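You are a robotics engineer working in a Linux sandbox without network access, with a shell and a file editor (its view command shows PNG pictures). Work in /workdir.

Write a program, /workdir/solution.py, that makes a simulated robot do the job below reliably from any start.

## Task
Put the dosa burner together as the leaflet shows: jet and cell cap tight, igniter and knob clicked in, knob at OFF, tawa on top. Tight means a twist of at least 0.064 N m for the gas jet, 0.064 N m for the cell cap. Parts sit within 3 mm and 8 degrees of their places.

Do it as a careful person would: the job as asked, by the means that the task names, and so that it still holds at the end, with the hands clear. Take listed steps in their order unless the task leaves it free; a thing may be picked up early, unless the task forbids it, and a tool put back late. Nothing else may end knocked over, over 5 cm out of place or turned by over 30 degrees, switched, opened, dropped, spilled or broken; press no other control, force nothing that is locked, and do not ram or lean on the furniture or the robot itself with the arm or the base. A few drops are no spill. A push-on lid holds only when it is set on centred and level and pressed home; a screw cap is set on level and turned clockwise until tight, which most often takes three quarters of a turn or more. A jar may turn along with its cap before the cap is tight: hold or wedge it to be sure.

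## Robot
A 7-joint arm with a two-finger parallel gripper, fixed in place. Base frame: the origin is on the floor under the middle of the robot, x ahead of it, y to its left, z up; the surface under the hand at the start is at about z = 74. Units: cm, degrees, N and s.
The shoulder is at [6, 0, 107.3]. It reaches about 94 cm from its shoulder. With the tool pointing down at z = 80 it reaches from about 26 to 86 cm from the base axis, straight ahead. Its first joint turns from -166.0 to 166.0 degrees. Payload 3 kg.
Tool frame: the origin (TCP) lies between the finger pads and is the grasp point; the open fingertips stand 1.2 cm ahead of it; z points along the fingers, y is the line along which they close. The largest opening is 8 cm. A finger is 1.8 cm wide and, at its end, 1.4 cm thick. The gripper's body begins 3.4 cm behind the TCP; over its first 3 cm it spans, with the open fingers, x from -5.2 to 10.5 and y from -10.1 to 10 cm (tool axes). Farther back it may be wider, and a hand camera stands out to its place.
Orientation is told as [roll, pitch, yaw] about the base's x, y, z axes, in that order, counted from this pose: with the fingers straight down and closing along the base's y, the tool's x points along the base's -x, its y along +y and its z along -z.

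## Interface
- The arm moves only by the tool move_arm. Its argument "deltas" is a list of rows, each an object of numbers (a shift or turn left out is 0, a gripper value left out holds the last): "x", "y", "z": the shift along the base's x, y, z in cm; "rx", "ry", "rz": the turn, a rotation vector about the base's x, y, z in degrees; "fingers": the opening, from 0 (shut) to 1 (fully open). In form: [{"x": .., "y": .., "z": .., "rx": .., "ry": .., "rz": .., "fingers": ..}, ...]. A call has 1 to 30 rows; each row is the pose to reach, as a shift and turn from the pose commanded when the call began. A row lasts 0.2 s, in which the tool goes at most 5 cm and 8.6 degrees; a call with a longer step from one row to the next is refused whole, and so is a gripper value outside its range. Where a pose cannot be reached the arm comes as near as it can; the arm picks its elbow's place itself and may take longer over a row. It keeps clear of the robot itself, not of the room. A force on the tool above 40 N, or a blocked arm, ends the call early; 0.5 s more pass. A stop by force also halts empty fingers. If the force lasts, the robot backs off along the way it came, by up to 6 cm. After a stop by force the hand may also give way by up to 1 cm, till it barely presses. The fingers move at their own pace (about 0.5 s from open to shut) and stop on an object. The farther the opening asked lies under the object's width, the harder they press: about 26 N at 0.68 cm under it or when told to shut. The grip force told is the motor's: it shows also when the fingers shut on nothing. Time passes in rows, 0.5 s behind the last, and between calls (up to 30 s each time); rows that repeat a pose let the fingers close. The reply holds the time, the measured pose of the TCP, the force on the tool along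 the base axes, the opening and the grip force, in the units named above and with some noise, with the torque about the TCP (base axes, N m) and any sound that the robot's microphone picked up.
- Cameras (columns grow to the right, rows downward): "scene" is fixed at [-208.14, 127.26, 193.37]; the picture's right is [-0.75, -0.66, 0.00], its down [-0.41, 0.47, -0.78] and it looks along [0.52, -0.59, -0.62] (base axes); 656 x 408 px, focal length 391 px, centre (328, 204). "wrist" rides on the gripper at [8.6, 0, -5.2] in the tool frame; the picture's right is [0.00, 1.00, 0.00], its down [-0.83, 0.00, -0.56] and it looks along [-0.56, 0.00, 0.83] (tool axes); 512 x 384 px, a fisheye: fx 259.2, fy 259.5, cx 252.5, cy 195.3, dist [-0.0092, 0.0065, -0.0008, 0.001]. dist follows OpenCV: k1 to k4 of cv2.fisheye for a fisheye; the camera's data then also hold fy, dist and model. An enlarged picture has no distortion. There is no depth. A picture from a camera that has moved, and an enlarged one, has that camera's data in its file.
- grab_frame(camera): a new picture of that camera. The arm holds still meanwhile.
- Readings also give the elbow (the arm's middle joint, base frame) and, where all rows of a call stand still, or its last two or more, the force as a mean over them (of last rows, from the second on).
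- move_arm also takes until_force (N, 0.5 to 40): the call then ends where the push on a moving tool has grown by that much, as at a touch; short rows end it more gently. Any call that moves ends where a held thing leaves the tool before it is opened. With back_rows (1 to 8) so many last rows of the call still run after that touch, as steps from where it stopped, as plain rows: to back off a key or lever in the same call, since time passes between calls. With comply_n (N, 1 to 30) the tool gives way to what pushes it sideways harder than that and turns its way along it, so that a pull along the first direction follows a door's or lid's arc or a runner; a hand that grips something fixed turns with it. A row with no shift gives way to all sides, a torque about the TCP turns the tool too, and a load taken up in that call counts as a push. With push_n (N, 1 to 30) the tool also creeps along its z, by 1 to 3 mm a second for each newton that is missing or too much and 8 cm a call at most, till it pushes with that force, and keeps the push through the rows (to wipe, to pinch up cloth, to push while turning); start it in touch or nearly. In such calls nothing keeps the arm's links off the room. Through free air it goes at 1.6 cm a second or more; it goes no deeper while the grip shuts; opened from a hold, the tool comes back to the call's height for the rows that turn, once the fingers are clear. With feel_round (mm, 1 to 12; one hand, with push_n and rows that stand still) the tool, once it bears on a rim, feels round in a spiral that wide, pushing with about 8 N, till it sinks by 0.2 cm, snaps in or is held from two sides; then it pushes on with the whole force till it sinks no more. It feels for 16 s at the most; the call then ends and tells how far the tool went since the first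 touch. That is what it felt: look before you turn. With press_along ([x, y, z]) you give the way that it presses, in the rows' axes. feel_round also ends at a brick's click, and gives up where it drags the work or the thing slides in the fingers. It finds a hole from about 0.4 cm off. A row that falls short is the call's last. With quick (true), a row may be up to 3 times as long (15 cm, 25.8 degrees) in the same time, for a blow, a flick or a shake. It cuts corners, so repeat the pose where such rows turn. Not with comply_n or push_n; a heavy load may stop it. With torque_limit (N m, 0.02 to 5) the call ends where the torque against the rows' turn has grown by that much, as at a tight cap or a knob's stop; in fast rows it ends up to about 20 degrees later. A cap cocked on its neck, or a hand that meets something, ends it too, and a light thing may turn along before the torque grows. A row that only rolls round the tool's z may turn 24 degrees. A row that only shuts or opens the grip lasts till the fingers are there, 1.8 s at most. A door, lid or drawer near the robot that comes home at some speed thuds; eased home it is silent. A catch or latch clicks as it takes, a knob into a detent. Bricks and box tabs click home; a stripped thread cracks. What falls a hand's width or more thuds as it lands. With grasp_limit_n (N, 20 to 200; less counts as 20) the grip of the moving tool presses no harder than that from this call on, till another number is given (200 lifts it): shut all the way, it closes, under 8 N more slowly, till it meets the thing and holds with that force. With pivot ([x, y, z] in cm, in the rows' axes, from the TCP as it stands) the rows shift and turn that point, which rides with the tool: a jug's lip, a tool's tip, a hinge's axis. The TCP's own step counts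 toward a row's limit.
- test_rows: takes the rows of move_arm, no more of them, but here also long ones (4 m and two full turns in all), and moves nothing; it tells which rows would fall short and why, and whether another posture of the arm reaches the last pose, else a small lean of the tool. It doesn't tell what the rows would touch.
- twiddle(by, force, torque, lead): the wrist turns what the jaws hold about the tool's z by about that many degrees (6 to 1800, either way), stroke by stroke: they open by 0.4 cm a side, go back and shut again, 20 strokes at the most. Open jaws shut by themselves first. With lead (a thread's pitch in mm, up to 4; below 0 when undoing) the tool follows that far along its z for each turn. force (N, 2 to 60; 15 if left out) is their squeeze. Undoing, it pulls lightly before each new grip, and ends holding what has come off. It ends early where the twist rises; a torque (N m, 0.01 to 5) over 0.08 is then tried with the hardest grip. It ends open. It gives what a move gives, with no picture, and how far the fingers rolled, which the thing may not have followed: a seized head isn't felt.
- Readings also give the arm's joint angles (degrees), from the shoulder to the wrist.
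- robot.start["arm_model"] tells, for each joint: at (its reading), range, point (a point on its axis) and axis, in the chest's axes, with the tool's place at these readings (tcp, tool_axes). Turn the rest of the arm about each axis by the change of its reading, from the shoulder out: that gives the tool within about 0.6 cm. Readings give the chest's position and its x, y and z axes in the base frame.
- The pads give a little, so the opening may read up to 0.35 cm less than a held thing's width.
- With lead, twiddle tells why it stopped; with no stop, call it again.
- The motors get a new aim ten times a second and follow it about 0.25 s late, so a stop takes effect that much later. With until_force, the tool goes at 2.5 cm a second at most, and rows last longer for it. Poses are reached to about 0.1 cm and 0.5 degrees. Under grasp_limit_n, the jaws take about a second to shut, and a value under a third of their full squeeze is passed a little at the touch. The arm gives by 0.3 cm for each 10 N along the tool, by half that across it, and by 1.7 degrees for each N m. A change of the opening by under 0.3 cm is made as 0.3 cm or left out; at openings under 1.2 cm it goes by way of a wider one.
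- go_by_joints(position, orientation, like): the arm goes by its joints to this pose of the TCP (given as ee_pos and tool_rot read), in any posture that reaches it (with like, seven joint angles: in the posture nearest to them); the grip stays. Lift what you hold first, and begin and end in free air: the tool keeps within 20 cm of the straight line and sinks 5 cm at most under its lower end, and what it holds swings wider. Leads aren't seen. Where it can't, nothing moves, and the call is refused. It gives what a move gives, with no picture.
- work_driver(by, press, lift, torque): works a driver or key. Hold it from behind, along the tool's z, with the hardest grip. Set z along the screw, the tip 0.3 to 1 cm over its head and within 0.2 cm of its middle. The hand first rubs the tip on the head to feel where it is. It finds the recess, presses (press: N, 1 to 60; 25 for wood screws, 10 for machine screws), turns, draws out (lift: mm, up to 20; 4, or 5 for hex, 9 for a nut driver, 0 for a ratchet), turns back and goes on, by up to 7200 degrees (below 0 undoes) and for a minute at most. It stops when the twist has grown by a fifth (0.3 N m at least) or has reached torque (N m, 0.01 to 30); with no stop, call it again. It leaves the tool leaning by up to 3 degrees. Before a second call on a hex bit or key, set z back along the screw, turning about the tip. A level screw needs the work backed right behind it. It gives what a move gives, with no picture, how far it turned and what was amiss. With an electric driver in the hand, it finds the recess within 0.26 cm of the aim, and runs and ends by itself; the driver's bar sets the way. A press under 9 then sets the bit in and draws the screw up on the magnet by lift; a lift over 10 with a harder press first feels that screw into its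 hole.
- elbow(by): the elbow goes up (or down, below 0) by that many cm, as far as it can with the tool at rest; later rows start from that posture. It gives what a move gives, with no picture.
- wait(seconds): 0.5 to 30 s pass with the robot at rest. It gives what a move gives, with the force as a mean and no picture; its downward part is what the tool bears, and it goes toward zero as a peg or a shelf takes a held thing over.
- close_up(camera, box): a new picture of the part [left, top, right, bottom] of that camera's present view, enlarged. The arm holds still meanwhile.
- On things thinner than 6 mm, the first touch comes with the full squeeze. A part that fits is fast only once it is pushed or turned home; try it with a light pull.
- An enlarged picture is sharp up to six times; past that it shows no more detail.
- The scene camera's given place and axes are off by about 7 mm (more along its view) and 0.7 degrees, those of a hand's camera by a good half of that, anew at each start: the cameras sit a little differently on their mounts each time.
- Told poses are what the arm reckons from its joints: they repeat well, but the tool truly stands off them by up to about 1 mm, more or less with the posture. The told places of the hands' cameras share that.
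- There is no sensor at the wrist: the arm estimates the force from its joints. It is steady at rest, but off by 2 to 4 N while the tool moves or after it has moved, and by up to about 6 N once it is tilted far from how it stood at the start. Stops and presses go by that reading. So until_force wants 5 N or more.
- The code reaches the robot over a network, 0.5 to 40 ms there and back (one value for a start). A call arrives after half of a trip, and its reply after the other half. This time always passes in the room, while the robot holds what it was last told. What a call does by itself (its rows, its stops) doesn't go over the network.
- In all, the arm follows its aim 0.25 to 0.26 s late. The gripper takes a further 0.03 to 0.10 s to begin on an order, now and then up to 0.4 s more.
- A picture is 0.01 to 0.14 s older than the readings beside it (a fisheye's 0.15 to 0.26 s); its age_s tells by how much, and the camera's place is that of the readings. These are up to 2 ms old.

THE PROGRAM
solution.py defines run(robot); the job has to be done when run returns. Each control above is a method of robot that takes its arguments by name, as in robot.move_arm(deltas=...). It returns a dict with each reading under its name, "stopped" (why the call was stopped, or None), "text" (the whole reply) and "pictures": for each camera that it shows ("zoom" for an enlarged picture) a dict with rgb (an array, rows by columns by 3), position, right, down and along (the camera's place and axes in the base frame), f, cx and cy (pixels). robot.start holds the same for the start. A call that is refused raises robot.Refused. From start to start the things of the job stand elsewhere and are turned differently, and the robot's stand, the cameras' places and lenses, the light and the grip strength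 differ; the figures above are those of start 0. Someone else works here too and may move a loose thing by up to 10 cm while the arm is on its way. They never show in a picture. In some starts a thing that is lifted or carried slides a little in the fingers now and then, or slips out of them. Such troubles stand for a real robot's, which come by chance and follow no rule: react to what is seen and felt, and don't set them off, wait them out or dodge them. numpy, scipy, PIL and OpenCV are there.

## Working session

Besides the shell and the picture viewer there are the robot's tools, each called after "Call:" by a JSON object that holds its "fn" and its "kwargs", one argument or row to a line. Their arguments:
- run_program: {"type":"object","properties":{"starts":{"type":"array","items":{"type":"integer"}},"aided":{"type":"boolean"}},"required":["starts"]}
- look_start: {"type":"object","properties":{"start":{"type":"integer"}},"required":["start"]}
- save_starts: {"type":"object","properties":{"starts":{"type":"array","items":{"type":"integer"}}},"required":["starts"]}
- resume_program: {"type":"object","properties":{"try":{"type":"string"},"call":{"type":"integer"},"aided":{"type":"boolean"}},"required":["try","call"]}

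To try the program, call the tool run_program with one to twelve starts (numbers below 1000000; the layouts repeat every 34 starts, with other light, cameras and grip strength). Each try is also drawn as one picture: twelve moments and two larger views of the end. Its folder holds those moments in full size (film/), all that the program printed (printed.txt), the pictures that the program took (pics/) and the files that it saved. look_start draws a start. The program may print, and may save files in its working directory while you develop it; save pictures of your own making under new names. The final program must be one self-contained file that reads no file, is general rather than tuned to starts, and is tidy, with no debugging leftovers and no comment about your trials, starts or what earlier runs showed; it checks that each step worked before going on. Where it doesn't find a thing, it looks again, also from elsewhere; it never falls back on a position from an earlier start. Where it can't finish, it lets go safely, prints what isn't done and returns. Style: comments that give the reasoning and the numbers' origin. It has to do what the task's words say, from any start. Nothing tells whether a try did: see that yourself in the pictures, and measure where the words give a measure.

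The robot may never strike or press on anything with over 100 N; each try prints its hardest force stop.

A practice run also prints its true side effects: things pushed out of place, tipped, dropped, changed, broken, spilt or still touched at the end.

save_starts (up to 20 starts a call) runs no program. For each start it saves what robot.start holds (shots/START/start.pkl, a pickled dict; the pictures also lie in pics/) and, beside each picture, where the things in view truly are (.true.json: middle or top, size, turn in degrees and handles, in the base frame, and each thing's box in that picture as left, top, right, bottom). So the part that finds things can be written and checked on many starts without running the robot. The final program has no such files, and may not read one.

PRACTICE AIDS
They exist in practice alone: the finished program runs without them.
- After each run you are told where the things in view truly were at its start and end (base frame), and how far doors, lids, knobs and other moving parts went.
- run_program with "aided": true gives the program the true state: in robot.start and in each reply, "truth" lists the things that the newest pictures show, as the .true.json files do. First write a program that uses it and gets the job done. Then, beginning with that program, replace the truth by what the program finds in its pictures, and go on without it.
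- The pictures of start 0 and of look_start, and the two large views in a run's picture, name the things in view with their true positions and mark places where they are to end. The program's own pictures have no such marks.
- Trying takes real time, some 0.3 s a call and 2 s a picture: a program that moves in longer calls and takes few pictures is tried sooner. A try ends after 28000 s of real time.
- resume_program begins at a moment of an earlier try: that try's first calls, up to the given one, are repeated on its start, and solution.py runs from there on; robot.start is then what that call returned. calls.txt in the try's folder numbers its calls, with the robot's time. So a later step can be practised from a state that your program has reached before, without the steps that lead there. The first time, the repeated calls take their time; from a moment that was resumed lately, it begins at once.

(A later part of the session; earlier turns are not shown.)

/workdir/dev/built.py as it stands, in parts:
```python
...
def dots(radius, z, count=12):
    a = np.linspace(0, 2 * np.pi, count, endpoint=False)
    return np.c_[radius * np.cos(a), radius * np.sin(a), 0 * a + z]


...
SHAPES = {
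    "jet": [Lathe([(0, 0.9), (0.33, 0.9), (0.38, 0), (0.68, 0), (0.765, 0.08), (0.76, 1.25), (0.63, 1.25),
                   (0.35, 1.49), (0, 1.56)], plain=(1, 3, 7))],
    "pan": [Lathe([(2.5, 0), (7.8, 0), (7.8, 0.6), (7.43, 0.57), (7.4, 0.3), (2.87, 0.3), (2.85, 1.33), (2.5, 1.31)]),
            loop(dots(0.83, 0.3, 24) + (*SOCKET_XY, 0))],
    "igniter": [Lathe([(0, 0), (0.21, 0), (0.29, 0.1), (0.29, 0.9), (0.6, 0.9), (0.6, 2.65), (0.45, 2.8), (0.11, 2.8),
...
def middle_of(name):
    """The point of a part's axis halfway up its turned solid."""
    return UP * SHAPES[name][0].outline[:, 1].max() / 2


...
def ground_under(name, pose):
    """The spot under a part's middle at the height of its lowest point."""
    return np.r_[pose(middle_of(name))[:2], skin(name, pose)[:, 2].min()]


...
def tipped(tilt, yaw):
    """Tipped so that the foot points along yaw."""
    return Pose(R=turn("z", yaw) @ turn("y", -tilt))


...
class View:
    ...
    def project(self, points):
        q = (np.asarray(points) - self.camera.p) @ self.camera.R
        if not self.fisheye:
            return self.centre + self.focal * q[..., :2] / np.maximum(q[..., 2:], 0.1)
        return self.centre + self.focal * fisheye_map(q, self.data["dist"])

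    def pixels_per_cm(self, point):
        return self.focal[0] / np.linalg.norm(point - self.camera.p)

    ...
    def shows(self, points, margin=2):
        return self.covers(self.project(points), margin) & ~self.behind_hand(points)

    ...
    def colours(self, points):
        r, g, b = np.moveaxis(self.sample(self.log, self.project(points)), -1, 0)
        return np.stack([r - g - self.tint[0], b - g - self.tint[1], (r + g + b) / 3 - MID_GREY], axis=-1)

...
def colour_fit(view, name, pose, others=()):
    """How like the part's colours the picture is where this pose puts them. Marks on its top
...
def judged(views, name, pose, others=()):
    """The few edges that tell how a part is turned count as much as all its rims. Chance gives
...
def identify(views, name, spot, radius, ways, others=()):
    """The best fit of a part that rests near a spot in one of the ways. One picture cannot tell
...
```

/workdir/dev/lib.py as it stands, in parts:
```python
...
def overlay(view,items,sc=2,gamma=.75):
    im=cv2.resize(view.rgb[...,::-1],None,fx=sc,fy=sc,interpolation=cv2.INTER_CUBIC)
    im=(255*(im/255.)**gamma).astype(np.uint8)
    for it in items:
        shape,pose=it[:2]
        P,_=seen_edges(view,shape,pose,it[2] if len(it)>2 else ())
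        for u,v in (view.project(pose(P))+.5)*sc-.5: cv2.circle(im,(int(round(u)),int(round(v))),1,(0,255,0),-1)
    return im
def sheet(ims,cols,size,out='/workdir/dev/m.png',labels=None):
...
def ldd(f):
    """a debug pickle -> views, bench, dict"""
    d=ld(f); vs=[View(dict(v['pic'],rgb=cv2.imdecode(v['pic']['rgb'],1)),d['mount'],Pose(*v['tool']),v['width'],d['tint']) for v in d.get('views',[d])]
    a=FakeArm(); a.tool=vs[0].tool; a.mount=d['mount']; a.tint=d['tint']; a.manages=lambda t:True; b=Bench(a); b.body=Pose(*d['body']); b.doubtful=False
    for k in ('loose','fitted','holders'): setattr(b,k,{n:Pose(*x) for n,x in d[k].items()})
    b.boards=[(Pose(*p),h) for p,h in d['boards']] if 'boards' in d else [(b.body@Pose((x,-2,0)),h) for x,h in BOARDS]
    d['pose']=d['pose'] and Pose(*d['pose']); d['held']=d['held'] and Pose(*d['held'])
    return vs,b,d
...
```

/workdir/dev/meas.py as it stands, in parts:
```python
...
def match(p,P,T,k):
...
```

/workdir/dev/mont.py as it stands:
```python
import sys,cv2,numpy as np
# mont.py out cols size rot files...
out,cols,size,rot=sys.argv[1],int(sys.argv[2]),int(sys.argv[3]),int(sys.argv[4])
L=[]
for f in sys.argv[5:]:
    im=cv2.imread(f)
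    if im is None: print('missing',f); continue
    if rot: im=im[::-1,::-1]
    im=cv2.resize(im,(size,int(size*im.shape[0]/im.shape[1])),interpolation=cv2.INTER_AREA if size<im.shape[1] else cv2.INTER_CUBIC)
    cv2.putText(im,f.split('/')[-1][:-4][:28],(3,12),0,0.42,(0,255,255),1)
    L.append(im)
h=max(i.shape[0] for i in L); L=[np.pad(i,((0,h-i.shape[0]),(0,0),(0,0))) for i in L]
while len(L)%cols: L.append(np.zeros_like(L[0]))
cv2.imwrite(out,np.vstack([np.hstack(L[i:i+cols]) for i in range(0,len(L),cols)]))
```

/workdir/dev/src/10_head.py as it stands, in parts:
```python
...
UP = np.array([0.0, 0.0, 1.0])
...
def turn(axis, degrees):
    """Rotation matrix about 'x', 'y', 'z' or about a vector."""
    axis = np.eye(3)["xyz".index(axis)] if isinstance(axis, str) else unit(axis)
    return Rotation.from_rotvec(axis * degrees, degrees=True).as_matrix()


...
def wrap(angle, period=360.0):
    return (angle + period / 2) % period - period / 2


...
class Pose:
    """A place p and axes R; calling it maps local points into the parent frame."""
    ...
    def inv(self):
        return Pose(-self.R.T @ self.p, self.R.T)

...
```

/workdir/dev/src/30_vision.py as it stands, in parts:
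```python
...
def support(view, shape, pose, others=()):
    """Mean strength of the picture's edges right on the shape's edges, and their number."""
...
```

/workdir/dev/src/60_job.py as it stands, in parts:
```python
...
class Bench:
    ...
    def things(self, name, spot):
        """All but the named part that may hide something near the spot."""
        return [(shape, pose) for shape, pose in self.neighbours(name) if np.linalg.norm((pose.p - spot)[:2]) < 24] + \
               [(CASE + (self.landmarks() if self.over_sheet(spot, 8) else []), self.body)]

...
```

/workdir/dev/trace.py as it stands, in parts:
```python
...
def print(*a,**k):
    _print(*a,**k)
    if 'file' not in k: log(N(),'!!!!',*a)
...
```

```bash
cd /workdir && grep -v "spots\|widebody\|test_rows" runs/043_start122/trace.txt | sed -n '/===== cell/,$p' | cut -c1-170 | head -40; echo; grep -v "spots\|widebody\|test_rows" runs/043_start124/trace.txt | sed -n '/===== pan/,$p' | cut -c1-170 | head -42; echo;  grep -v "spots\|widebody\|test_rows" runs/043_start126/trace.txt | sed -n '/===== pan/,$p' | cut -c1-170 | head -24
```

```text
653 ===== cell True t=881
660 exam cap [ 19.78 -11.88  -6.2 ] tilt 0.5 yaw 44.8 m 0.46 w 6.0 T [ 19.8 -11.8  -6.2] 0 -6 twist 3 cpu 1 
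      grasp 2.7 (0, 0) askew [0. 0. 0.] twist 83 lean 0 open 4.1 cost 0.0 room 1.65 sunk 0.00 seat cpu 0
663 look2 cap [-0.01 -0.01  0.05] m 0.52
672 DROP cap 15 22 [ -4.87 -12.29   6.65] tilt 0.0 yaw -3.0
674 !!!! cap: the arm stopped on its way: the held thing left the tool (injected)
675 LOST cap [ -7.17 -12.36   6.06]
686 exam cap [ -0.45 -12.47   0.07] tilt 1.2 yaw 44.0 m 0.33 w 4.3 T [ -0.4 -12.4  -0. ] 180 -127 twist 4 cpu 6 
693 exam cap [ -0.45 -12.45   0.02] tilt 1.2 yaw 45.0 m 0.33 w 4.3 T [ -0.4 -12.4  -0. ] 180 -127 twist 3 cpu 6 
      grasp 2.7 (0, 0) askew [0. 0. 0.] twist 0 lean 0 open 4.1 cost 0.0 room 1.71 sunk 0.00 seat cpu 0
696 look2 cap [ 0.01 -0.    0.04] m 0.39
707 inhand cap  [-0.12  0.01 -0.01] [ 0.13 -0.99  0.01] m 0.37 w 2.79
707 !!!! cap: it sits too askew in the fingers to be screwed on
712   lower True [  0.06 -12.27   0.  ] tilt 1.3 yaw 44.6 twist 0 lean 0
723 exam cap [  0.   -12.32   0.  ] tilt 1.2 yaw 44.9 m 0.34 w 4.4 T [  0.  -12.3  -0. ] 180 -128 twist 4 cpu 6 
      grasp 2.7 (0, 0) askew [0. 0. 0.] twist 4 lean 0 open 4.1 cost 0.0 room 2.15 sunk 0.00 seat cpu 0
726 look2 cap [ 0.01  0.02 -0.01] m 0.39
737 inhand cap  [-0.05  0.06  0.02] [-0.01 -0.8   0.03] m 0.36 w 2.73
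741   lower True [ -7.17 -12.4    1.4 ] tilt 0.3 yaw 52.5 twist 3 lean 1
747   lower True [ -7.22 -12.33   1.38] tilt 0.4 yaw 52.5 twist 3 lean 1
753   lower True [ -7.26 -12.36   1.37] tilt 0.3 yaw 52.4 twist 3 lean 1
759   lower True [ -7.31 -12.33   1.4 ] tilt 0.3 yaw 52.4 twist 3 lean 1
765   lower True [ -7.21 -12.19   1.39] tilt 0.4 yaw 52.5 twist 3 lean 1
771   lower True [ -7.05 -12.22   1.38] tilt 0.2 yaw 52.5 twist 3 lean 1
777   lower True [ -7.13 -12.37   1.38] tilt 0.2 yaw 52.5 twist 3 lean 1
782 inhand cap  [-0.   -0.01 -0.02] [-0.03 -0.21  0.01] m 0.37 w 2.73
786   lower True [ -7.27 -12.4    1.41] tilt 0.5 yaw 52.5 twist 3 lean 2
792   lower True [ -7.19 -12.34   1.39] tilt 0.2 yaw 52.5 twist 3 lean 1
798   lower True [ -7.25 -12.4    1.4 ] tilt 0.1 yaw 52.4 twist 3 lean 1
804   lower True [ -7.35 -12.26   1.4 ] tilt 0.1 yaw 52.4 twist 3 lean 1
810   lower True [ -7.16 -12.27   1.42] tilt 0.2 yaw 52.6 twist 3 lean 1
816   lower True [ -7.14 -12.33   1.41] tilt 0.3 yaw 52.4 twist 3 lean 1
822   lower True [ -7.08 -12.44   1.41] tilt 0.2 yaw 52.5 twist 3 lean 1
827 inhand cap  [ 0.    0.   -0.01] [-0.    0.03  0.01] m 0.38 w 2.73
831   lower True [ -7.18 -12.32   1.42] tilt 0.2 yaw 52.5 twist 3 lean 1
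837   lower True [ -7.23 -12.35   1.41] tilt 0.2 yaw 52.4 twist 3 lean 1
843   lower True [ -7.22 -12.42   1.41] tilt 0.0 yaw 52.8 twist 3 lean 1
849   lower True [ -7.32 -12.27   1.42] tilt 0.1 yaw 52.7 twist 3 lean 1
855   lower True [ -7.21 -12.17   1.41] tilt 0.4 yaw 52.3 twist 3 lean 1
861   lower True [ -7.09 -12.24   1.41] tilt 0.0 yaw 52.7 twist 3 lean 1

178 ===== pan True t=324
185 exam igniter [-20.97  10.1   -5.95] tilt 0.4 yaw 45.0 m 0.51 w 5.8 T [-21.   10.1  -6. ] 0 -5 twist 2 cpu 1 
      holder igniter [-20.97  10.09  -6.25]
      grasp 1.1 (0, 0) askew [0. 0. 0.] twist 4 lean 0 open 2.5 cost 0.0 room 0.47 sunk 0.00 seat cpu 0
188 look2 igniter [0.01 0.01 0.  ] m 0.45
197 DROP igniter 8 17 [-13.12   7.94   4.62] tilt 0.0 yaw 36.6
199 !!!! igniter: the arm stopped on its way: the held thing left the tool (injected)
200 LOST igniter [-5.29  5.67  4.59]
211 exam igniter [6.23 2.87 1.58] tilt 117.0 yaw -155.6 m 0.18 w 1.4 T [ 5.8 23.9 -7.2] 90 53 twist 3 cpu 4 
211 LOST igniter [9.42 3.58 0.58]
218 exam igniter [7.98 0.21 2.97] tilt 169.1 yaw -15.1 m 0.17 w 1.4 T [ 5.8 23.9 -7.2] 90 53 twist 3 cpu 5 
218 LOST igniter [ 9.61 -1.09  0.  ]
228 exam igniter [-22.95  -0.04  -5.96] tilt 0.8 yaw 45.0 m 0.28 w 2.3 T [ 5.8 23.9 -7.2] 90 53 twist 3 cpu 5 
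228 LOST igniter [-22.33   2.6   -6.27]
236 exam igniter [ 9.29 -4.    0.59] tilt 92.0 yaw 179.9 m 0.21 w 1.5 T [ 5.8 23.9 -7.2] 90 53 twist 3 cpu 4 
236 LOST igniter [ 9.71 -3.38  0.58]
246 exam igniter [1.42 9.73 1.61] tilt 94.2 yaw 88.1 m 0.25 w 2.1 T [ 5.8 23.9 -7.2] 90 53 twist 3 cpu 4 
246 LOST igniter [1.06 6.99 0.58]
253 exam igniter [-1.8   6.83  0.07] tilt 63.7 yaw -75.5 m 0.24 w 1.7 T [ 5.8 23.9 -7.2] 90 53 twist 2 cpu 4 
253 LOST igniter [-2.22  6.79  0.55]
265 exam igniter [ -8.56 -24.89  -5.49] tilt 118.6 yaw -135.2 m 0.10 w 0.9 T [ 5.8 23.9 -7.2] 90 53 twist 5 cpu 3 
265 LOST igniter [ -5.29 -25.37  -6.68]
273 exam igniter [ 16.76 -22.82  -6.22] tilt 1.7 yaw 45.0 m 0.11 w 0.9  twist 4 cpu 4 
273 LOST igniter [ 14.62 -22.8   -7.24]
284 exam igniter [-0.77 -1.39  1.55] tilt 1.5 yaw 45.0 m 0.26 w 2.6 T [ 5.8 23.9 -7.2] 90 53 twist 3 cpu 4 
284 LOST igniter [ 0.5  -1.34 -0.02]
291 exam igniter [ 7.47 -0.5   1.99] tilt 97.0 yaw -173.8 m 0.18 w 1.2 T [ 5.8 23.9 -7.2] 90 53 twist 3 cpu 4 
291 LOST igniter [ 7.39 -0.58  0.55]
302 exam igniter [  3.86 -25.6   -3.52] tilt 135.3 yaw 45.8 m 0.09 w 0.8 T [ 5.8 23.9 -7.2] 90 53 twist 4 cpu 5 
302 LOST igniter [  6.25 -22.44  -6.67]
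310 exam igniter [39.03 21.61 -6.49] tilt 91.9 yaw -151.8 m 0.31 w 2.8  twist 2 cpu 4 
310 LOST igniter [42.22 23.1  -6.67]
321 exam igniter [ 4.57 -8.61  1.64] tilt 88.8 yaw 152.1 m 0.18 w 1.3 T [ 5.8 23.9 -7.2] 90 53 twist 3 cpu 6 
321 LOST igniter [ 6.32 -8.38  0.57]
329 exam igniter [-20.45 -23.17  -5.87] tilt 112.0 yaw 90.0 m 0.13 w 1.1 T [ 5.8 23.9 -7.2] 90 53 twist 4 cpu 4 
329 LOST igniter [-18.77 -22.4   -6.67]
339 exam igniter [1.91 6.42 2.38] tilt 133.0 yaw -138.4 m 0.22 w 1.9 T [ 5.8 23.9 -7.2] 90 53 twist 3 cpu 5 
339 LOST igniter [ 3.84  6.16 -0.02]
346 exam igniter [-3.69  6.38  1.56] tilt 54.9 yaw -89.5 m 0.24 w 1.8 T [ 5.8 23.9 -7.2] 90 53 twist 2 cpu 5 
346 LOST igniter [-2.86  9.33  0.57]
356 exam igniter [39.03 21.58 -6.45] tilt 91.5 yaw -151.2 m 0.30 w 2.7 T [ 5.8 23.9 -7.2] 90 53 twist 2 cpu 3 
356 LOST igniter [41.04 22.28 -7.24]

195 ===== pan True t=335
202 exam igniter [-19.05  10.44  -5.72] tilt 89.1 yaw -17.0 m 0.67 w 7.1 T [-20.8  10.9  -6.3] 90 -107 twist 2 cpu 1 
      holder igniter [-19.66   8.87  -6.25]
      grasp 1.1 (90, 0) askew [ 0. -0. 24.] twist 32 lean 5 open 3.3 cost 1.5 room 0.49 sunk 0.21 SPOT cpu 2
207 look2 igniter [-0.01 -0.01 -0.01] m 0.51
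216 DROP igniter 14 32 [-11.29   2.62   5.2 ] tilt 87.7 yaw 13.2
      217 move_arm {} [40.95, 53.17, 87.53] [-0.1, -0.3, 0.6] thud 
218 !!!! igniter: the arm stopped on its way: the held thing left the tool (injected)
219 LOST igniter [-8.41 -0.3   5.2 ]
230 exam igniter [ 7.42 11.22  1.73] tilt 118.0 yaw 66.0 m 0.17 w 1.2 T [-14.1   0.2  -7.8] 75 -88 twist 2 cpu 4 
230 LOST igniter [ 6.17 11.4   0.  ]
238 exam igniter [-12.53   0.64  -6.9 ] tilt 74.7 yaw 15.4 m 0.50 w 5.0 T [-14.1   0.2  -7.8] 75 -88 twist 2 cpu 5 
247 exam igniter [-12.53   0.62  -6.87] tilt 74.7 yaw 15.3 m 0.48 w 4.5 T [-14.1   0.2  -7.8] 75 -88 twist 2 cpu 1 
247 !!!! igniter: the hand cannot get at it
257 exam igniter [-12.53   0.62  -6.88] tilt 74.6 yaw 15.2 m 0.48 w 4.4 T [-14.1   0.2  -7.8] 75 -88 twist 3 cpu 1 
257 !!!! igniter: the hand cannot get at it
267 exam igniter [-12.54   0.68  -6.91] tilt 75.0 yaw 15.2 m 0.47 w 4.3 T [-14.1   0.2  -7.8] 75 -88 twist 3 cpu 1 
267 !!!! igniter: the hand cannot get at it
277 exam igniter [-12.54   0.64  -6.91] tilt 74.9 yaw 15.2 m 0.48 w 4.5 T [-14.1   0.2  -7.8] 75 -88 twist 3 cpu 1 
277 !!!! igniter: the hand cannot get at it
287 exam igniter [-12.53   0.62  -6.84] tilt 74.5 yaw 15.3 m 0.51 w 4.8 T [-14.1   0.2  -7.8] 75 -88 twist 3 cpu 1 
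287 !!!! igniter: the hand cannot get at it
297 exam igniter [-12.51   0.64  -6.84] tilt 74.8 yaw 15.6 m 0.49 w 4.6 T [-14.1   0.2  -7.8] 75 -88 twist 3 cpu 1 
297 !!!! igniter: the hand cannot get at it
```

```bash
cd /workdir && python3 dev/mont.py dev/m.png 2 512 0 runs/043_start120/d539_over_all.jpg runs/043_start120/d582_exam_top.jpg
```

```text
(no output)
```

View /workdir/dev/m.png

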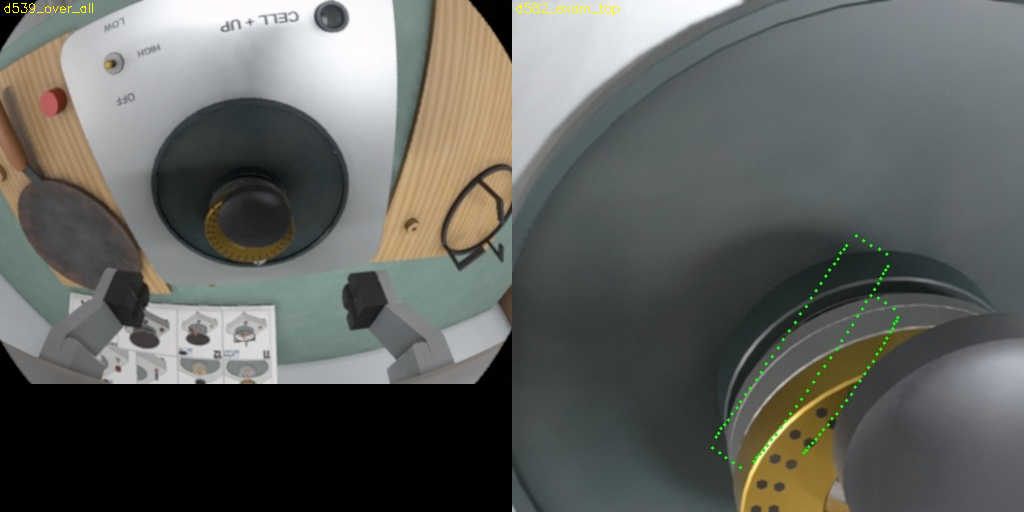

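```bash
cd /workdir && python3 dev/mont.py dev/m.png 4 330 0 runs/043_start122/d660_exam_cap.jpg runs/043_start122/d693_exam_cap.jpg runs/043_start122/d696_look2_cap.jpg runs/043_start126/d247_exam_igniter.jpg; grep -n -B6 "above 40\|force on" runs/043_start124/trace.txt | cut -c1-200 | head -20
```

```text
85-356 LOST igniter [41.04 22.28 -7.24]
86-364 exam igniter [-0.15 -1.7   4.41] tilt 149.6 yaw -15.3 m 0.30 w 3.0 T [ 5.8 23.9 -7.2] 90 53 twist 46 cpu 4 
87-364 LOST igniter [-1.86 -0.93  0.59]
88-367 spots igniter 0.26[ 47.1 -22.4  -6.7]90 0.21[ 0.8 -1.9  0. ]0 0.21[ 61.8 -25.3  -6.7]90 0.18[ 49.9 -25.2  -6.7]90 T [ 5.8 23.9 -7.2] 90 53 cpu 1
89-374 exam igniter [ 46.06 -25.88  -3.01] tilt 157.5 yaw -14.9 m 0.16 w 1.3 T [ 5.8 23.9 -7.2] 90 53 twist 3 cpu 5 
90-374 LOST igniter [ 47.06 -22.4   -6.67]
91:      375 move_arm {} [76.87, -21.75, 84.5] [0.4, -0.1, -0.4]  stopped in row 6: the force on the tool passed its limit at 40 N (the readings are from af
92:375 !!!! looking for the igniter: the arm stopped on its way: stopped in row 6: the force on the tool passed its limit at 40 N (the readings are from after the stop); the commanded pose is now the 
```

View /workdir/dev/m.png

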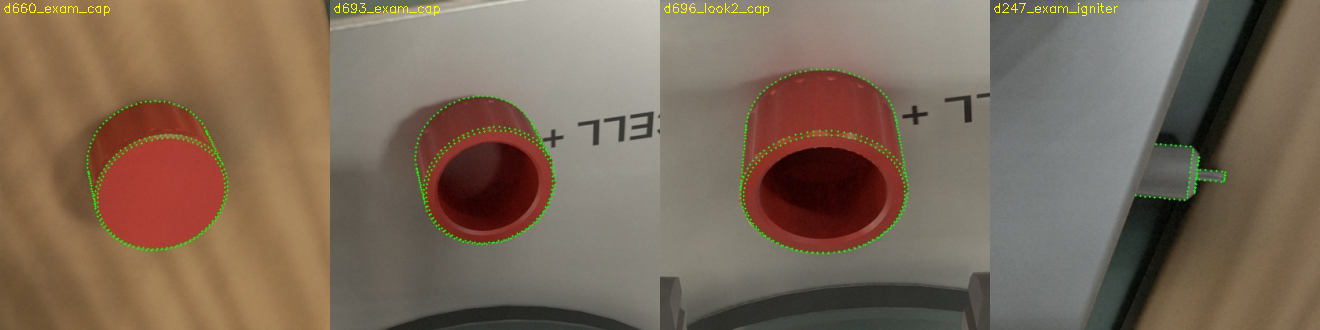

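```bash
cd /workdir && cat > dev/t51.py <<'EOF'
from lib import *
import sys
ims=[]
for f in sys.argv[1:]:
    vs,b,d=ldd(f); v=vs[0]
    im=overlay(v,[],1.3)
    for x in range(-70,71,10):
        for y in range(-40,41,10):
            P=b.body((x,y,-7.25))
            if v.shows(P[None])[0]:
                u=v.project(P[None])[0]*1.3; cv2.circle(im,tuple(int(a) for a in u),2,(0,0,255),-1)
                if y in(-30,0,20): cv2.putText(im,f'{x},{y}',tuple(int(a) for a in u),0,.35,(255,0,0),1)
    ims.append(im); print(b.body.p,b.body.yaw,b.body.inv()((76.87,-21.75,84.5)))
sheet(ims,2,665)
EOF
cd dev; ls ../runs/043_start124/*over*pkl | head -20 | tr '\n' ' '; python3 t51.py ../runs/043_start124/d367_over_all.pkl ../runs/043_start124/d323_over_all.pkl 2>&1 | tail -3
```

```text
../runs/043_start124/d038_over_all.pkl ../runs/043_start124/d041_over_all.pkl ../runs/043_start124/d071_over_all.pkl ../runs/043_start124/d097_over_all.pkl ../runs/043_start124/d1072_over_all.pkl ../runs/043_start124/d1144_over_all.pkl ../runs/043_start124/d1214_over_all.pkl ../runs/043_start124/d1285_over_all.pkl ../runs/043_start124/d204_over_all.pkl ../runs/043_start124/d221_over_all.pkl ../runs/043_start124/d239_over_all.pkl ../runs/043_start124/d256_over_all.pkl ../runs/043_start124/d277_over_all.pkl ../runs/043_start124/d294_over_all.pkl ../runs/043_start124/d314_over_all.pkl ../runs/043_start124/d332_over_all.pkl ../runs/043_start124/d349_over_all.pkl ../runs/043_start124/d367_over_all.pkl ../runs/043_start124/d380_over_all.pkl ../runs/043_start124/d398_over_all.pkl     def ld(f): return pickle.load(open(f,'rb'))
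                                  ~~~~^^^^^^^^
FileNotFoundError: [Errno 2] No such file or directory: '../runs/043_start124/d323_over_all.pkl'
```

```bash
cd /workdir/dev; python3 t51.py ../runs/043_start124/d367_over_all.pkl ../runs/043_start124/d314_over_all.pkl ../runs/043_start124/d332_over_all.pkl ../runs/043_start124/d398_over_all.pkl 2>&1 | tail -1
```

```text
[50.586 40.62  81.25 ] -45.0393091805236 [ 62.706 -25.473   3.25 ]
```

View /workdir/dev/m.png

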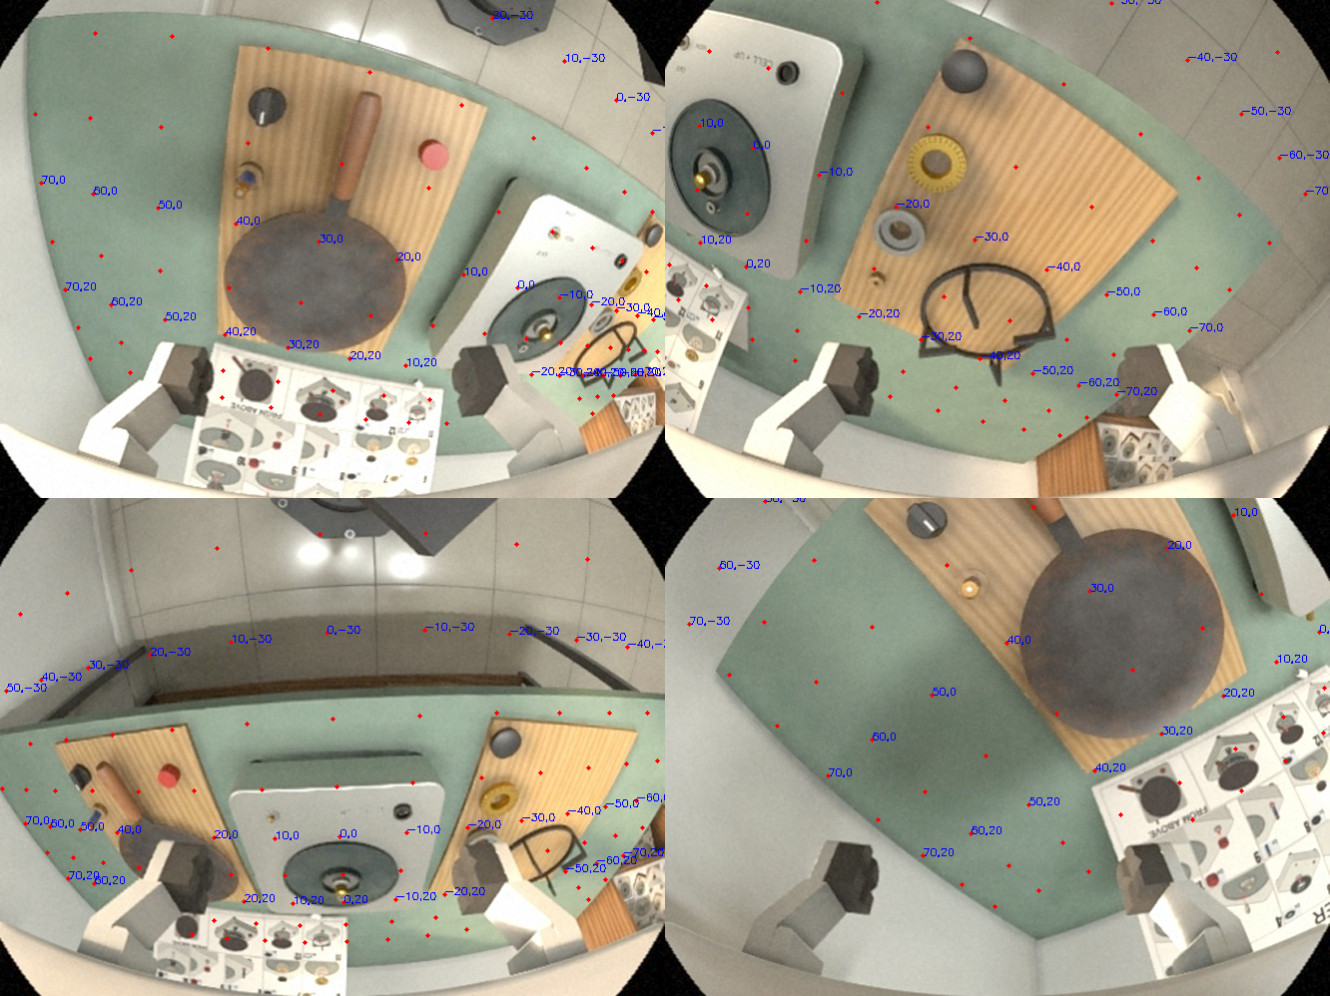

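```bash
cd /workdir; grep -H " exam " runs/0[34]*/trace.txt | python3 -c "
import sys,re
for l in sys.stdin:
    m=re.match(r'runs/(\S+)/trace.txt:(\d+) exam (\w+) \[(.*?)\] tilt (\S+) yaw \S+ m (\S+) w (\S+) T \[(.*?)\] (\d+)',l)
    if m:
        import numpy as np
        p=np.array(m[4].split(),float); t=np.array(m[8].split(),float)
        if np.linalg.norm(p[:2]-t[:2])<2 and (int(m[9])>150 or float(m[5])>150): print(m[1],m[2],m[3],'fit',m[5],'true',m[9],m[6],m[7])
" | awk '{k=$1$3; if(c[k]++<2) print}'
```

```text
042_start106 277 cup fit 161.4 true 162 0.34 5.2
042_start106 286 cup fit 161.7 true 162 0.38 5.9
042_start117 285 cup fit 179.9 true 180 0.48 7.9
042_start117 292 cup fit 179.8 true 180 0.48 7.8
043_start120 385 top fit 178.1 true 180 0.34 4.7
043_start120 393 top fit 178.1 true 180 0.35 4.9
043_start122 686 cap fit 1.2 true 180 0.33 4.3
043_start122 693 cap fit 1.2 true 180 0.33 4.3
043_start131 83 jet fit 165.1 true 149 0.42 4.0
043_start131 92 jet fit 165.5 true 149 0.40 4.1
```

```bash
cd /workdir/dev; cat > t52.py <<'EOF'
from lib import *
import sys
def both(f):
    vs,b,d=ldd(f); name=d['name']; P=d['pose']; o=b.things(name,P.p); spot=ground_under(name,P)
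    if abs(wrap(P.tilt,180))>10: return
    out=[]
    for t in (0,180):
        fit=identify(vs,name,spot,0.5,[([tipped(t,0)],1)],o)
        out.append(f'{t}: m {fit.merit:.2f} w {fit.weight:.1f} sup {np.mean([support(v,SHAPES[name],fit.pose,o) for v in vs],axis=0).round(2)} col {np.mean([colour_fit(v,name,fit.pose,o) for v in vs]):.2f}')
    print(f.split('runs/')[1],*out,sep=' | ')
for f in sys.argv[1:]: both(f)
EOF
python3 t52.py ../runs/043_start122/d{660,686,693,723}_exam_cap.pkl $(ls ../runs/039*/d*exam_cap.pkl | head -8)  $(ls ../runs/039*/d*exam_jet.pkl | head -10); cat src/30_vision.py | sed -n 75,195p
```

```text
043_start122/d660_exam_cap.pkl | 0: m 0.46 w 5.9 sup [  0.66 231.  ] col 0.69 | 180: m 0.39 w 5.0 sup [  0.55 240.5 ] col 0.72
043_start122/d686_exam_cap.pkl | 0: m 0.32 w 4.2 sup [  0.7 235.5] col 0.46 | 180: m 0.32 w 4.3 sup [  0.67 240.5 ] col 0.48
043_start122/d693_exam_cap.pkl | 0: m 0.33 w 4.3 sup [  0.71 229.5 ] col 0.47 | 180: m 0.33 w 4.3 sup [  0.69 238.5 ] col 0.47
043_start122/d723_exam_cap.pkl | 0: m 0.33 w 4.4 sup [  0.71 234.  ] col 0.47 | 180: m 0.34 w 4.5 sup [  0.7 240. ] col 0.49
039_start100/d398_exam_cap.pkl | 0: m 0.47 w 6.0 sup [  0.62 234.  ] col 0.75 | 180: m 0.39 w 4.9 sup [  0.51 240.5 ] col 0.77
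039_start100/d429_exam_cap.pkl | 0: m 0.46 w 6.0 sup [  0.66 234.5 ] col 0.70 | 180: m 0.37 w 4.6 sup [  0.51 241.  ] col 0.73
039_start103/d377_exam_cap.pkl | 0: m 0.47 w 6.1 sup [  0.67 230.5 ] col 0.71 | 180: m 0.37 w 4.7 sup [  0.53 240.5 ] col 0.70
039_start103/d408_exam_cap.pkl | 0: m 0.42 w 5.5 sup [  0.68 232.  ] col 0.61 | 180: m 0.35 w 4.4 sup [  0.54 240.  ] col 0.64
039_start116/d373_exam_cap.pkl | 0: m 0.52 w 6.7 sup [  0.71 228.5 ] col 0.73 | 180: m 0.39 w 5.0 sup [  0.56 240.  ] col 0.71
039_start116/d404_exam_cap.pkl | 0: m 0.43 w 5.7 sup [  0.72 229.  ] col 0.60 | 180: m 0.38 w 4.8 sup [  0.57 238.5 ] col 0.67
039_start118/d388_exam_cap.pkl | 0: m 0.48 w 6.3 sup [  0.69 232.  ] col 0.70 | 180: m 0.37 w 4.6 sup [  0.54 241.  ] col 0.69
039_start118/d419_exam_cap.pkl | 0: m 0.42 w 5.5 sup [  0.71 232.5 ] col 0.59 | 180: m 0.35 w 4.4 sup [  0.53 240.5 ] col 0.66
039_start100/d084_exam_jet.pkl | 0: m 0.48 w 5.2 sup [  0.68 159.5 ] col 0.70 | 180: m 0.45 w 4.6 sup [  0.62 152.  ] col 0.72
039_start100/d114_exam_jet.pkl | 0: m 0.52 w 5.6 sup [  0.69 160.5 ] col 0.75 | 180: m 0.46 w 4.8 sup [  0.63 153.  ] col 0.73
039_start103/d055_exam_jet.pkl | 0: m 0.44 w 4.8 sup [  0.67 159.5 ] col 0.66 | 180: m 0.40 w 4.2 sup [  0.62 153.5 ] col 0.65
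039_start103/d090_exam_jet.pkl | 0: m 0.51 w 5.6 sup [  0.7 160. ] col 0.74 | 180: m 0.42 w 4.3 sup [  0.57 153.5 ] col 0.73
039_start116/d055_exam_jet.pkl | 0: m 0.42 w 4.5 sup [  0.7 157. ] col 0.60 | 180: m 0.39 w 4.0 sup [  0.62 153.5 ] col 0.62
039_start116/d084_exam_jet.pkl | 0: m 0.49 w 5.3 sup [  0.73 158.  ] col 0.67 | 180: m 0.47 w 4.9 sup [  0.66 153.  ] col 0.71
039_start118/d101_exam_jet.pkl | 0: m 0.40 w 4.2 sup [  0.63 158.5 ] col 0.64 | 180: m 0.34 w 3.5 sup [  0.55 154.  ] col 0.61
039_start118/d131_exam_jet.pkl | 0: m 0.47 w 5.0 sup [  0.69 158.  ] col 0.68 | 180: m 0.41 w 4.2 sup [  0.59 154.  ] col 0.70
039_start179/d091_exam_jet.pkl | 0: m 0.43 w 4.6 sup [  0.66 155.  ] col 0.66 | 180: m 0.40 w 4.1 sup [  0.61 150.  ] col 0.66
039_start179/d120_exam_jet.pkl | 0: m 0.53 w 5.7 sup [  0.71 155.5 ] col 0.74 | 180: m 0.46 w 4.8 sup [  0.63 150.5 ] col 0.73
def fisheye_map(q, k):
    r = np.linalg.norm(q[..., :2], axis=-1, keepdims=True) + 1e-9
    t = np.arctan2(r, q[..., 2:])
    return q[..., :2] / r * t * (1 + k[0] * t ** 2 + k[1] * t ** 4 + k[2] * t ** 6 + k[3] * t ** 8)


def hand_boxes(width):
    """Fingertips, their slanted shanks and the palm as boxes in the tool frame."""
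    w, boxes = width / 2, [((-2.2, -10.3, -10.0), (2.2, 10.3, -3.3))]
    for inner, outer, back, front, half in ((0, 1.5, -0.9, 1.2, 1.0), (0.7, 2.1, -1.7, -0.6, 1.1), (1.3, 2.9, -3.4, -1.5, 1.2)):
        boxes.append(((-half, w + inner, back), (half, w + outer, front)))
        boxes.append(((-half, -w - outer, back), (half, -w - inner, front)))
    return [(np.array(low), np.array(high)) for low, high in boxes]


SIGHT_STEPS = np.concatenate([np.arange(0.06, 2, 0.08), np.arange(2, 16, 0.25)])


def covered(eye, points, things):
    """Which points one of the things, (shape, pose) each, hides from the eye."""
    sight = points[:, None] + unit(eye - points)[:, None] * SIGHT_STEPS[:, None]
    hidden = np.zeros(len(points), bool)
    for shape, pose in things:
        hidden |= inside(shape, pose.inv()(sight)).any(1)
    return hidden


def seen_edges(view, shape, pose, others=(), spacing=0.0):
    """Points and tangents (in the shape's frame) of the edges that this view can show."""
    eye = pose.inv()(view.camera.p)
    gap = max(spacing, (2.5 if view.fisheye else 7) / view.pixels_per_cm(pose.p))
    points, tangents = map(np.concatenate, zip(*[e for solid in shape for e in solid.edges(eye, gap)]))
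    keep = view.shows(pose(points)) & (np.abs(np.sum(unit(eye - points) * tangents, axis=1)) < 0.93)    # not end on
    points, tangents = points[keep], tangents[keep]
    hidden = covered(view.camera.p, pose(points), [(shape, pose), *others])
    return points[~hidden], tangents[~hidden]


def normals_in(view, pose, points, tangents):
    uv = view.project(pose(points))
    along = unit(view.project(pose(points + 0.01 * tangents)) - uv)
    return uv, np.c_[-along[:, 1], along[:, 0]]


EDGE_STEP = 0.06        # a step in log brightness that counts as half an edge


def edge_profiles(view, uv, normal, reach):
    """Edge strength (0 to 1) at every half pixel up to reach to either side of each point."""
    offsets = np.arange(-2 * int(reach) - 4, 2 * int(reach) + 5) / 2
    along = np.c_[normal[:, 1], -normal[:, 0]] * (1 if view.fisheye else 2)
    line = uv[:, None] + normal[:, None] * offsets[:, None]
    colours = sum(view.sample(view.log, line + k * along[:, None]) for k in (-1, 0, 1)) / 3
    step = np.linalg.norm(colours[:, 4:] - colours[:, :-4], axis=-1)
    return offsets[2:-2], step


def nearest_edges(view, uv, normal, reach):
    """Offset along the normal of the best edge near each point, and that edge's strength."""
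    offsets, step = edge_profiles(view, uv, normal, reach)
    left, mid, right = step[:, :-2], step[:, 1:-1], step[:, 2:]
    strength = mid / (mid + EDGE_STEP) * ((mid >= left) & (mid > right))
    best = np.argmax(strength * np.exp(-0.5 * (offsets[1:-1] / reach) ** 2), axis=1)
    pick = np.arange(len(uv)), best
    fine = 0.25 * (left[pick] - right[pick]) / np.minimum(left[pick] - 2 * mid[pick] + right[pick], -1e-9)
    return offsets[1:-1][best] + np.clip(fine, -0.5, 0.5), strength[pick]


def nudged(pose, step, pivot):
    """The pose shifted by step[:3] and turned by step[3:] about its own point pivot."""
    R = from_rotvec(step[3:]) @ pose.R
    return Pose(pose(pivot) + step[:3] - R @ pivot, R)


NARROWING = np.array([1, 0.7, 0.5, 0.3, 0.2, 0.15])      # each round of a fit looks less far


def adjust(sights, spread, reaches):
    """Least-squares fit of len(spread) unknowns (prior: 0 +- spread) to the pictures' edges.
    sights(x) lists (view, shape, pose, others). reaches: how far (cm) each round looks."""
    spread = np.asarray(spread, float)
    x = np.zeros(len(spread))
    for reach in reaches:
        matches = []
        for view, shape, pose, others in sights(x * spread):
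            points, tangents = seen_edges(view, shape, pose, others)
            if len(points) < 3:
                matches.append(None)
                continue
            uv, normal = normals_in(view, pose, points, tangents)
            px = max(1.5, reach * view.pixels_per_cm(pose(points.mean(0))))
            offset, strength = nearest_edges(view, uv, normal, px)
            matches.append((points, uv + normal * offset[:, None], normal, strength ** 2, px / 2))
        if not any(matches):
            break

        def misfit(y):
            return np.concatenate([np.sum((view.project(pose(m[0])) - m[1]) * m[2], axis=1) / m[4]
                                   for (view, _, pose, _), m in zip(sights(y * spread), matches) if m])

        strength = np.concatenate([m[3] for m in matches if m])
        r = misfit(x)
        J = np.column_stack([(misfit(x + 1e-3 * e) - r) / 1e-3 for e in np.eye(len(x))])
        dx = np.zeros(len(x))
        for _ in range(4):      # reweighting lets stray matches lose their pull
            w = strength / (1 + (r + J @ dx) ** 2) ** 2
            dx = -np.linalg.solve(J.T @ (J * w[:, None]) + np.eye(len(x)), J.T @ (r * w) + x)
        x = x + dx
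    return x * spread


def support(view, shape, pose, others=()):
    """Mean strength of the picture's edges right on the shape's edges, and their number."""
    points, tangents = seen_edges(view, shape, pose, others)
    if len(points) < 8:
        return 0.0, len(points)
    uv, normal = normals_in(view, pose, points, tangents)
    slack = max(1.0, 0.04 * view.pixels_per_cm(pose(points.mean(0))))
    offset, strength = nearest_edges(view, uv, normal, 2 * slack)
    return float(np.mean(strength * np.exp(-0.5 * (offset / slack) ** 2))), len(points)
```

```bash
cd /workdir/dev; cat > t53.py <<'EOF'
from lib import *
import sys
ims=[];L=[]
def mouth(v,name,P):
    r=SHAPES[name][0].outline[2,0]; h=2*middle_of(name)[2]
    end=P if P.tilt>90 else P@Pose(UP*h,turn('x',180))
    a,b=(np.median(v.colours(end(dots(k,0,16)))[:,2]) for k in (0.7*r,r+0.2))
    return b-a
R={'jet':[],'cap':[]}
for f in ['../runs/043_start131/d083_exam_jet.pkl','../runs/043_start131/d092_exam_jet.pkl','../runs/043_start122/d686_exam_cap.pkl','../runs/043_start122/d723_exam_cap.pkl']+sorted(glob.glob('../runs/03[69]*/d*exam_jet.pkl'))+sorted(glob.glob('../runs/03[69]*/d*exam_cap.pkl')):
    vs,b,d=ldd(f); name=d['name']; P=d['pose']
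    if judged(vs,name,P).merit<.3 or 20<P.tilt<140: continue
    m=np.mean([mouth(v,name,P) for v in vs])
    if '043' in f: print(f,m)
    else: R[name].append(m)
    if name=='jet' and len(ims)<10:
        u=vs[0].project(P(middle_of(name))[None])[0].astype(int); k=int(1.4*vs[0].pixels_per_cm(P.p))
        ims.append(vs[0].rgb[max(0,u[1]-k):u[1]+k,max(0,u[0]-k):u[0]+k,::-1].copy()); L.append(f'{m:.2f}')
for k in R: print(k,np.sort(R[k]).round(2))
sheet(ims,5,220,labels=L)
EOF
python3 t53.py
```

```text
../runs/043_start131/d083_exam_jet.pkl 0.546701192855835
../runs/043_start131/d092_exam_jet.pkl 0.593477725982666
../runs/043_start122/d686_exam_cap.pkl 0.6480144262313843
../runs/043_start122/d723_exam_cap.pkl 0.6807010173797607
jet [-0.05 -0.02 -0.02 -0.01 -0.01 -0.01 -0.01 -0.   -0.   -0.    0.    0.    0.01  0.01  0.01  0.01  0.02  0.02  0.02  0.03  0.03  0.03  0.03  0.03  0.03  0.04  0.05  0.05
  0.05  0.06  0.06  0.07  0.07  0.07  0.08  0.08  0.08  0.08  0.08  0.08  0.08  0.09  0.1   0.1   0.1   0.12  0.12  0.13  0.13  0.16]
cap [-0.02 -0.01 -0.01 -0.01 -0.01 -0.01 -0.01 -0.01 -0.01 -0.01 -0.01 -0.   -0.    0.    0.    0.    0.    0.    0.    0.    0.01  0.01  0.01  0.01  0.01  0.01  0.01  0.01
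  0.01  0.02  0.02  0.02  0.03  0.03  0.03  0.04  0.04  0.04  0.04  0.05  0.07  0.07  0.07  0.08]
```

View /workdir/dev/m.png

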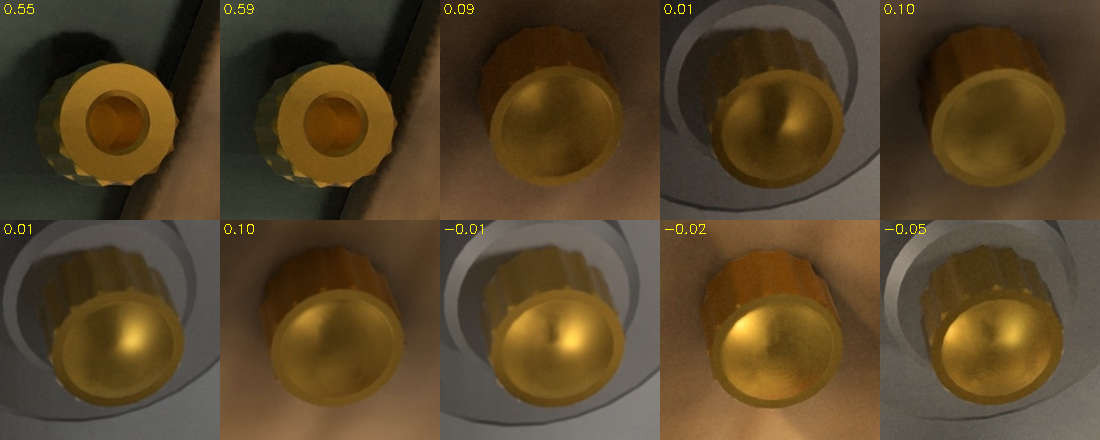

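```bash
cd /workdir; grep -h " exam .*SEATED" runs/03[69]*/trace.txt runs/04*/trace.txt | python3 -c "
import sys,re,collections,numpy as np
D=collections.defaultdict(list)
for l in sys.stdin:
    m=re.match(r'(\d+) exam (\w+) \[(.*?)\] tilt (\S+) yaw \S+ m (\S+) w (\S+)',l)
    D[m[2]].append((float(m[5]),float(m[6])))
for k,v in D.items(): print(k,len(v),np.percentile(v,[0,5,50],axis=0).T.round(2).tolist())
"; grep -h "left the tool" -A2 runs/03[369]*/trace.txt runs/04*/trace.txt | grep -v injected | grep -A1 '!!!!' | grep LOST | cut -c1-60 | tr '\n' ';'
```

```text
jet 48 [[0.11, 0.42, 0.5], [0.9, 4.37, 5.4]]
pan 49 [[0.26, 0.29, 0.34], [4.4, 4.94, 5.8]]
igniter 88 [[0.52, 0.54, 0.6], [5.4, 5.74, 6.5]]
cup 47 [[0.53, 0.58, 0.64], [8.1, 8.96, 10.0]]
ring 45 [[0.38, 0.4, 0.47], [4.9, 5.12, 6.1]]
top 67 [[0.48, 0.54, 0.68], [4.8, 5.36, 7.0]]
cell 44 [[0.43, 0.44, 0.46], [3.1, 3.12, 3.3]]
cap 43 [[0.34, 0.36, 0.41], [3.7, 3.9, 5.2]]
knob 107 [[0.46, 0.47, 0.52], [7.0, 7.43, 8.3]]
stand 56 [[0.11, 0.37, 0.5], [1.2, 6.65, 9.3]]
tawa 32 [[0.4, 0.4, 0.48], [3.7, 3.7, 4.4]]
511 LOST stand [-38.16   7.99   1.45];523 LOST tawa [3.76 1.42 7.64];228 LOST cup [-20.87   4.05  -4.25];267 LOST ring [-17.16  -5.98   4.91];517 LOST tawa [0.09 0.1  7.68];314 LOST ring [-19.22  -7.77   4.68];579 LOST stand [-37.49   7.82   4.83];325 LOST ring [-19.06  -5.35   4.92];536 LOST tawa [27.44  6.22  7.58];980 LOST cup [-33.9  -18.89  -4.21];396 LOST ring [-23.51  -6.78  -4.15];477 LOST top [-23.27 -15.19   5.43];675 LOST tawa [-20.29  -2.42   8.95];107 LOST jet [-23.81  -1.41   3.52];355 LOST ring [-7.9  -3.94  5.  ];498 LOST top [-24.44 -15.11   4.84];535 LOST top [ 0.06 -0.04  5.44];1015 LOST cell [21.64 -8.61 -4.25];481 LOST top [-18.42 -16.09  -4.23];92 LOST jet [-26.41  -3.4   -4.25];486 LOST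 top [-16.64 -14.56  -4.32];61 LOST jet [-25.11  -3.96   3.84];
```

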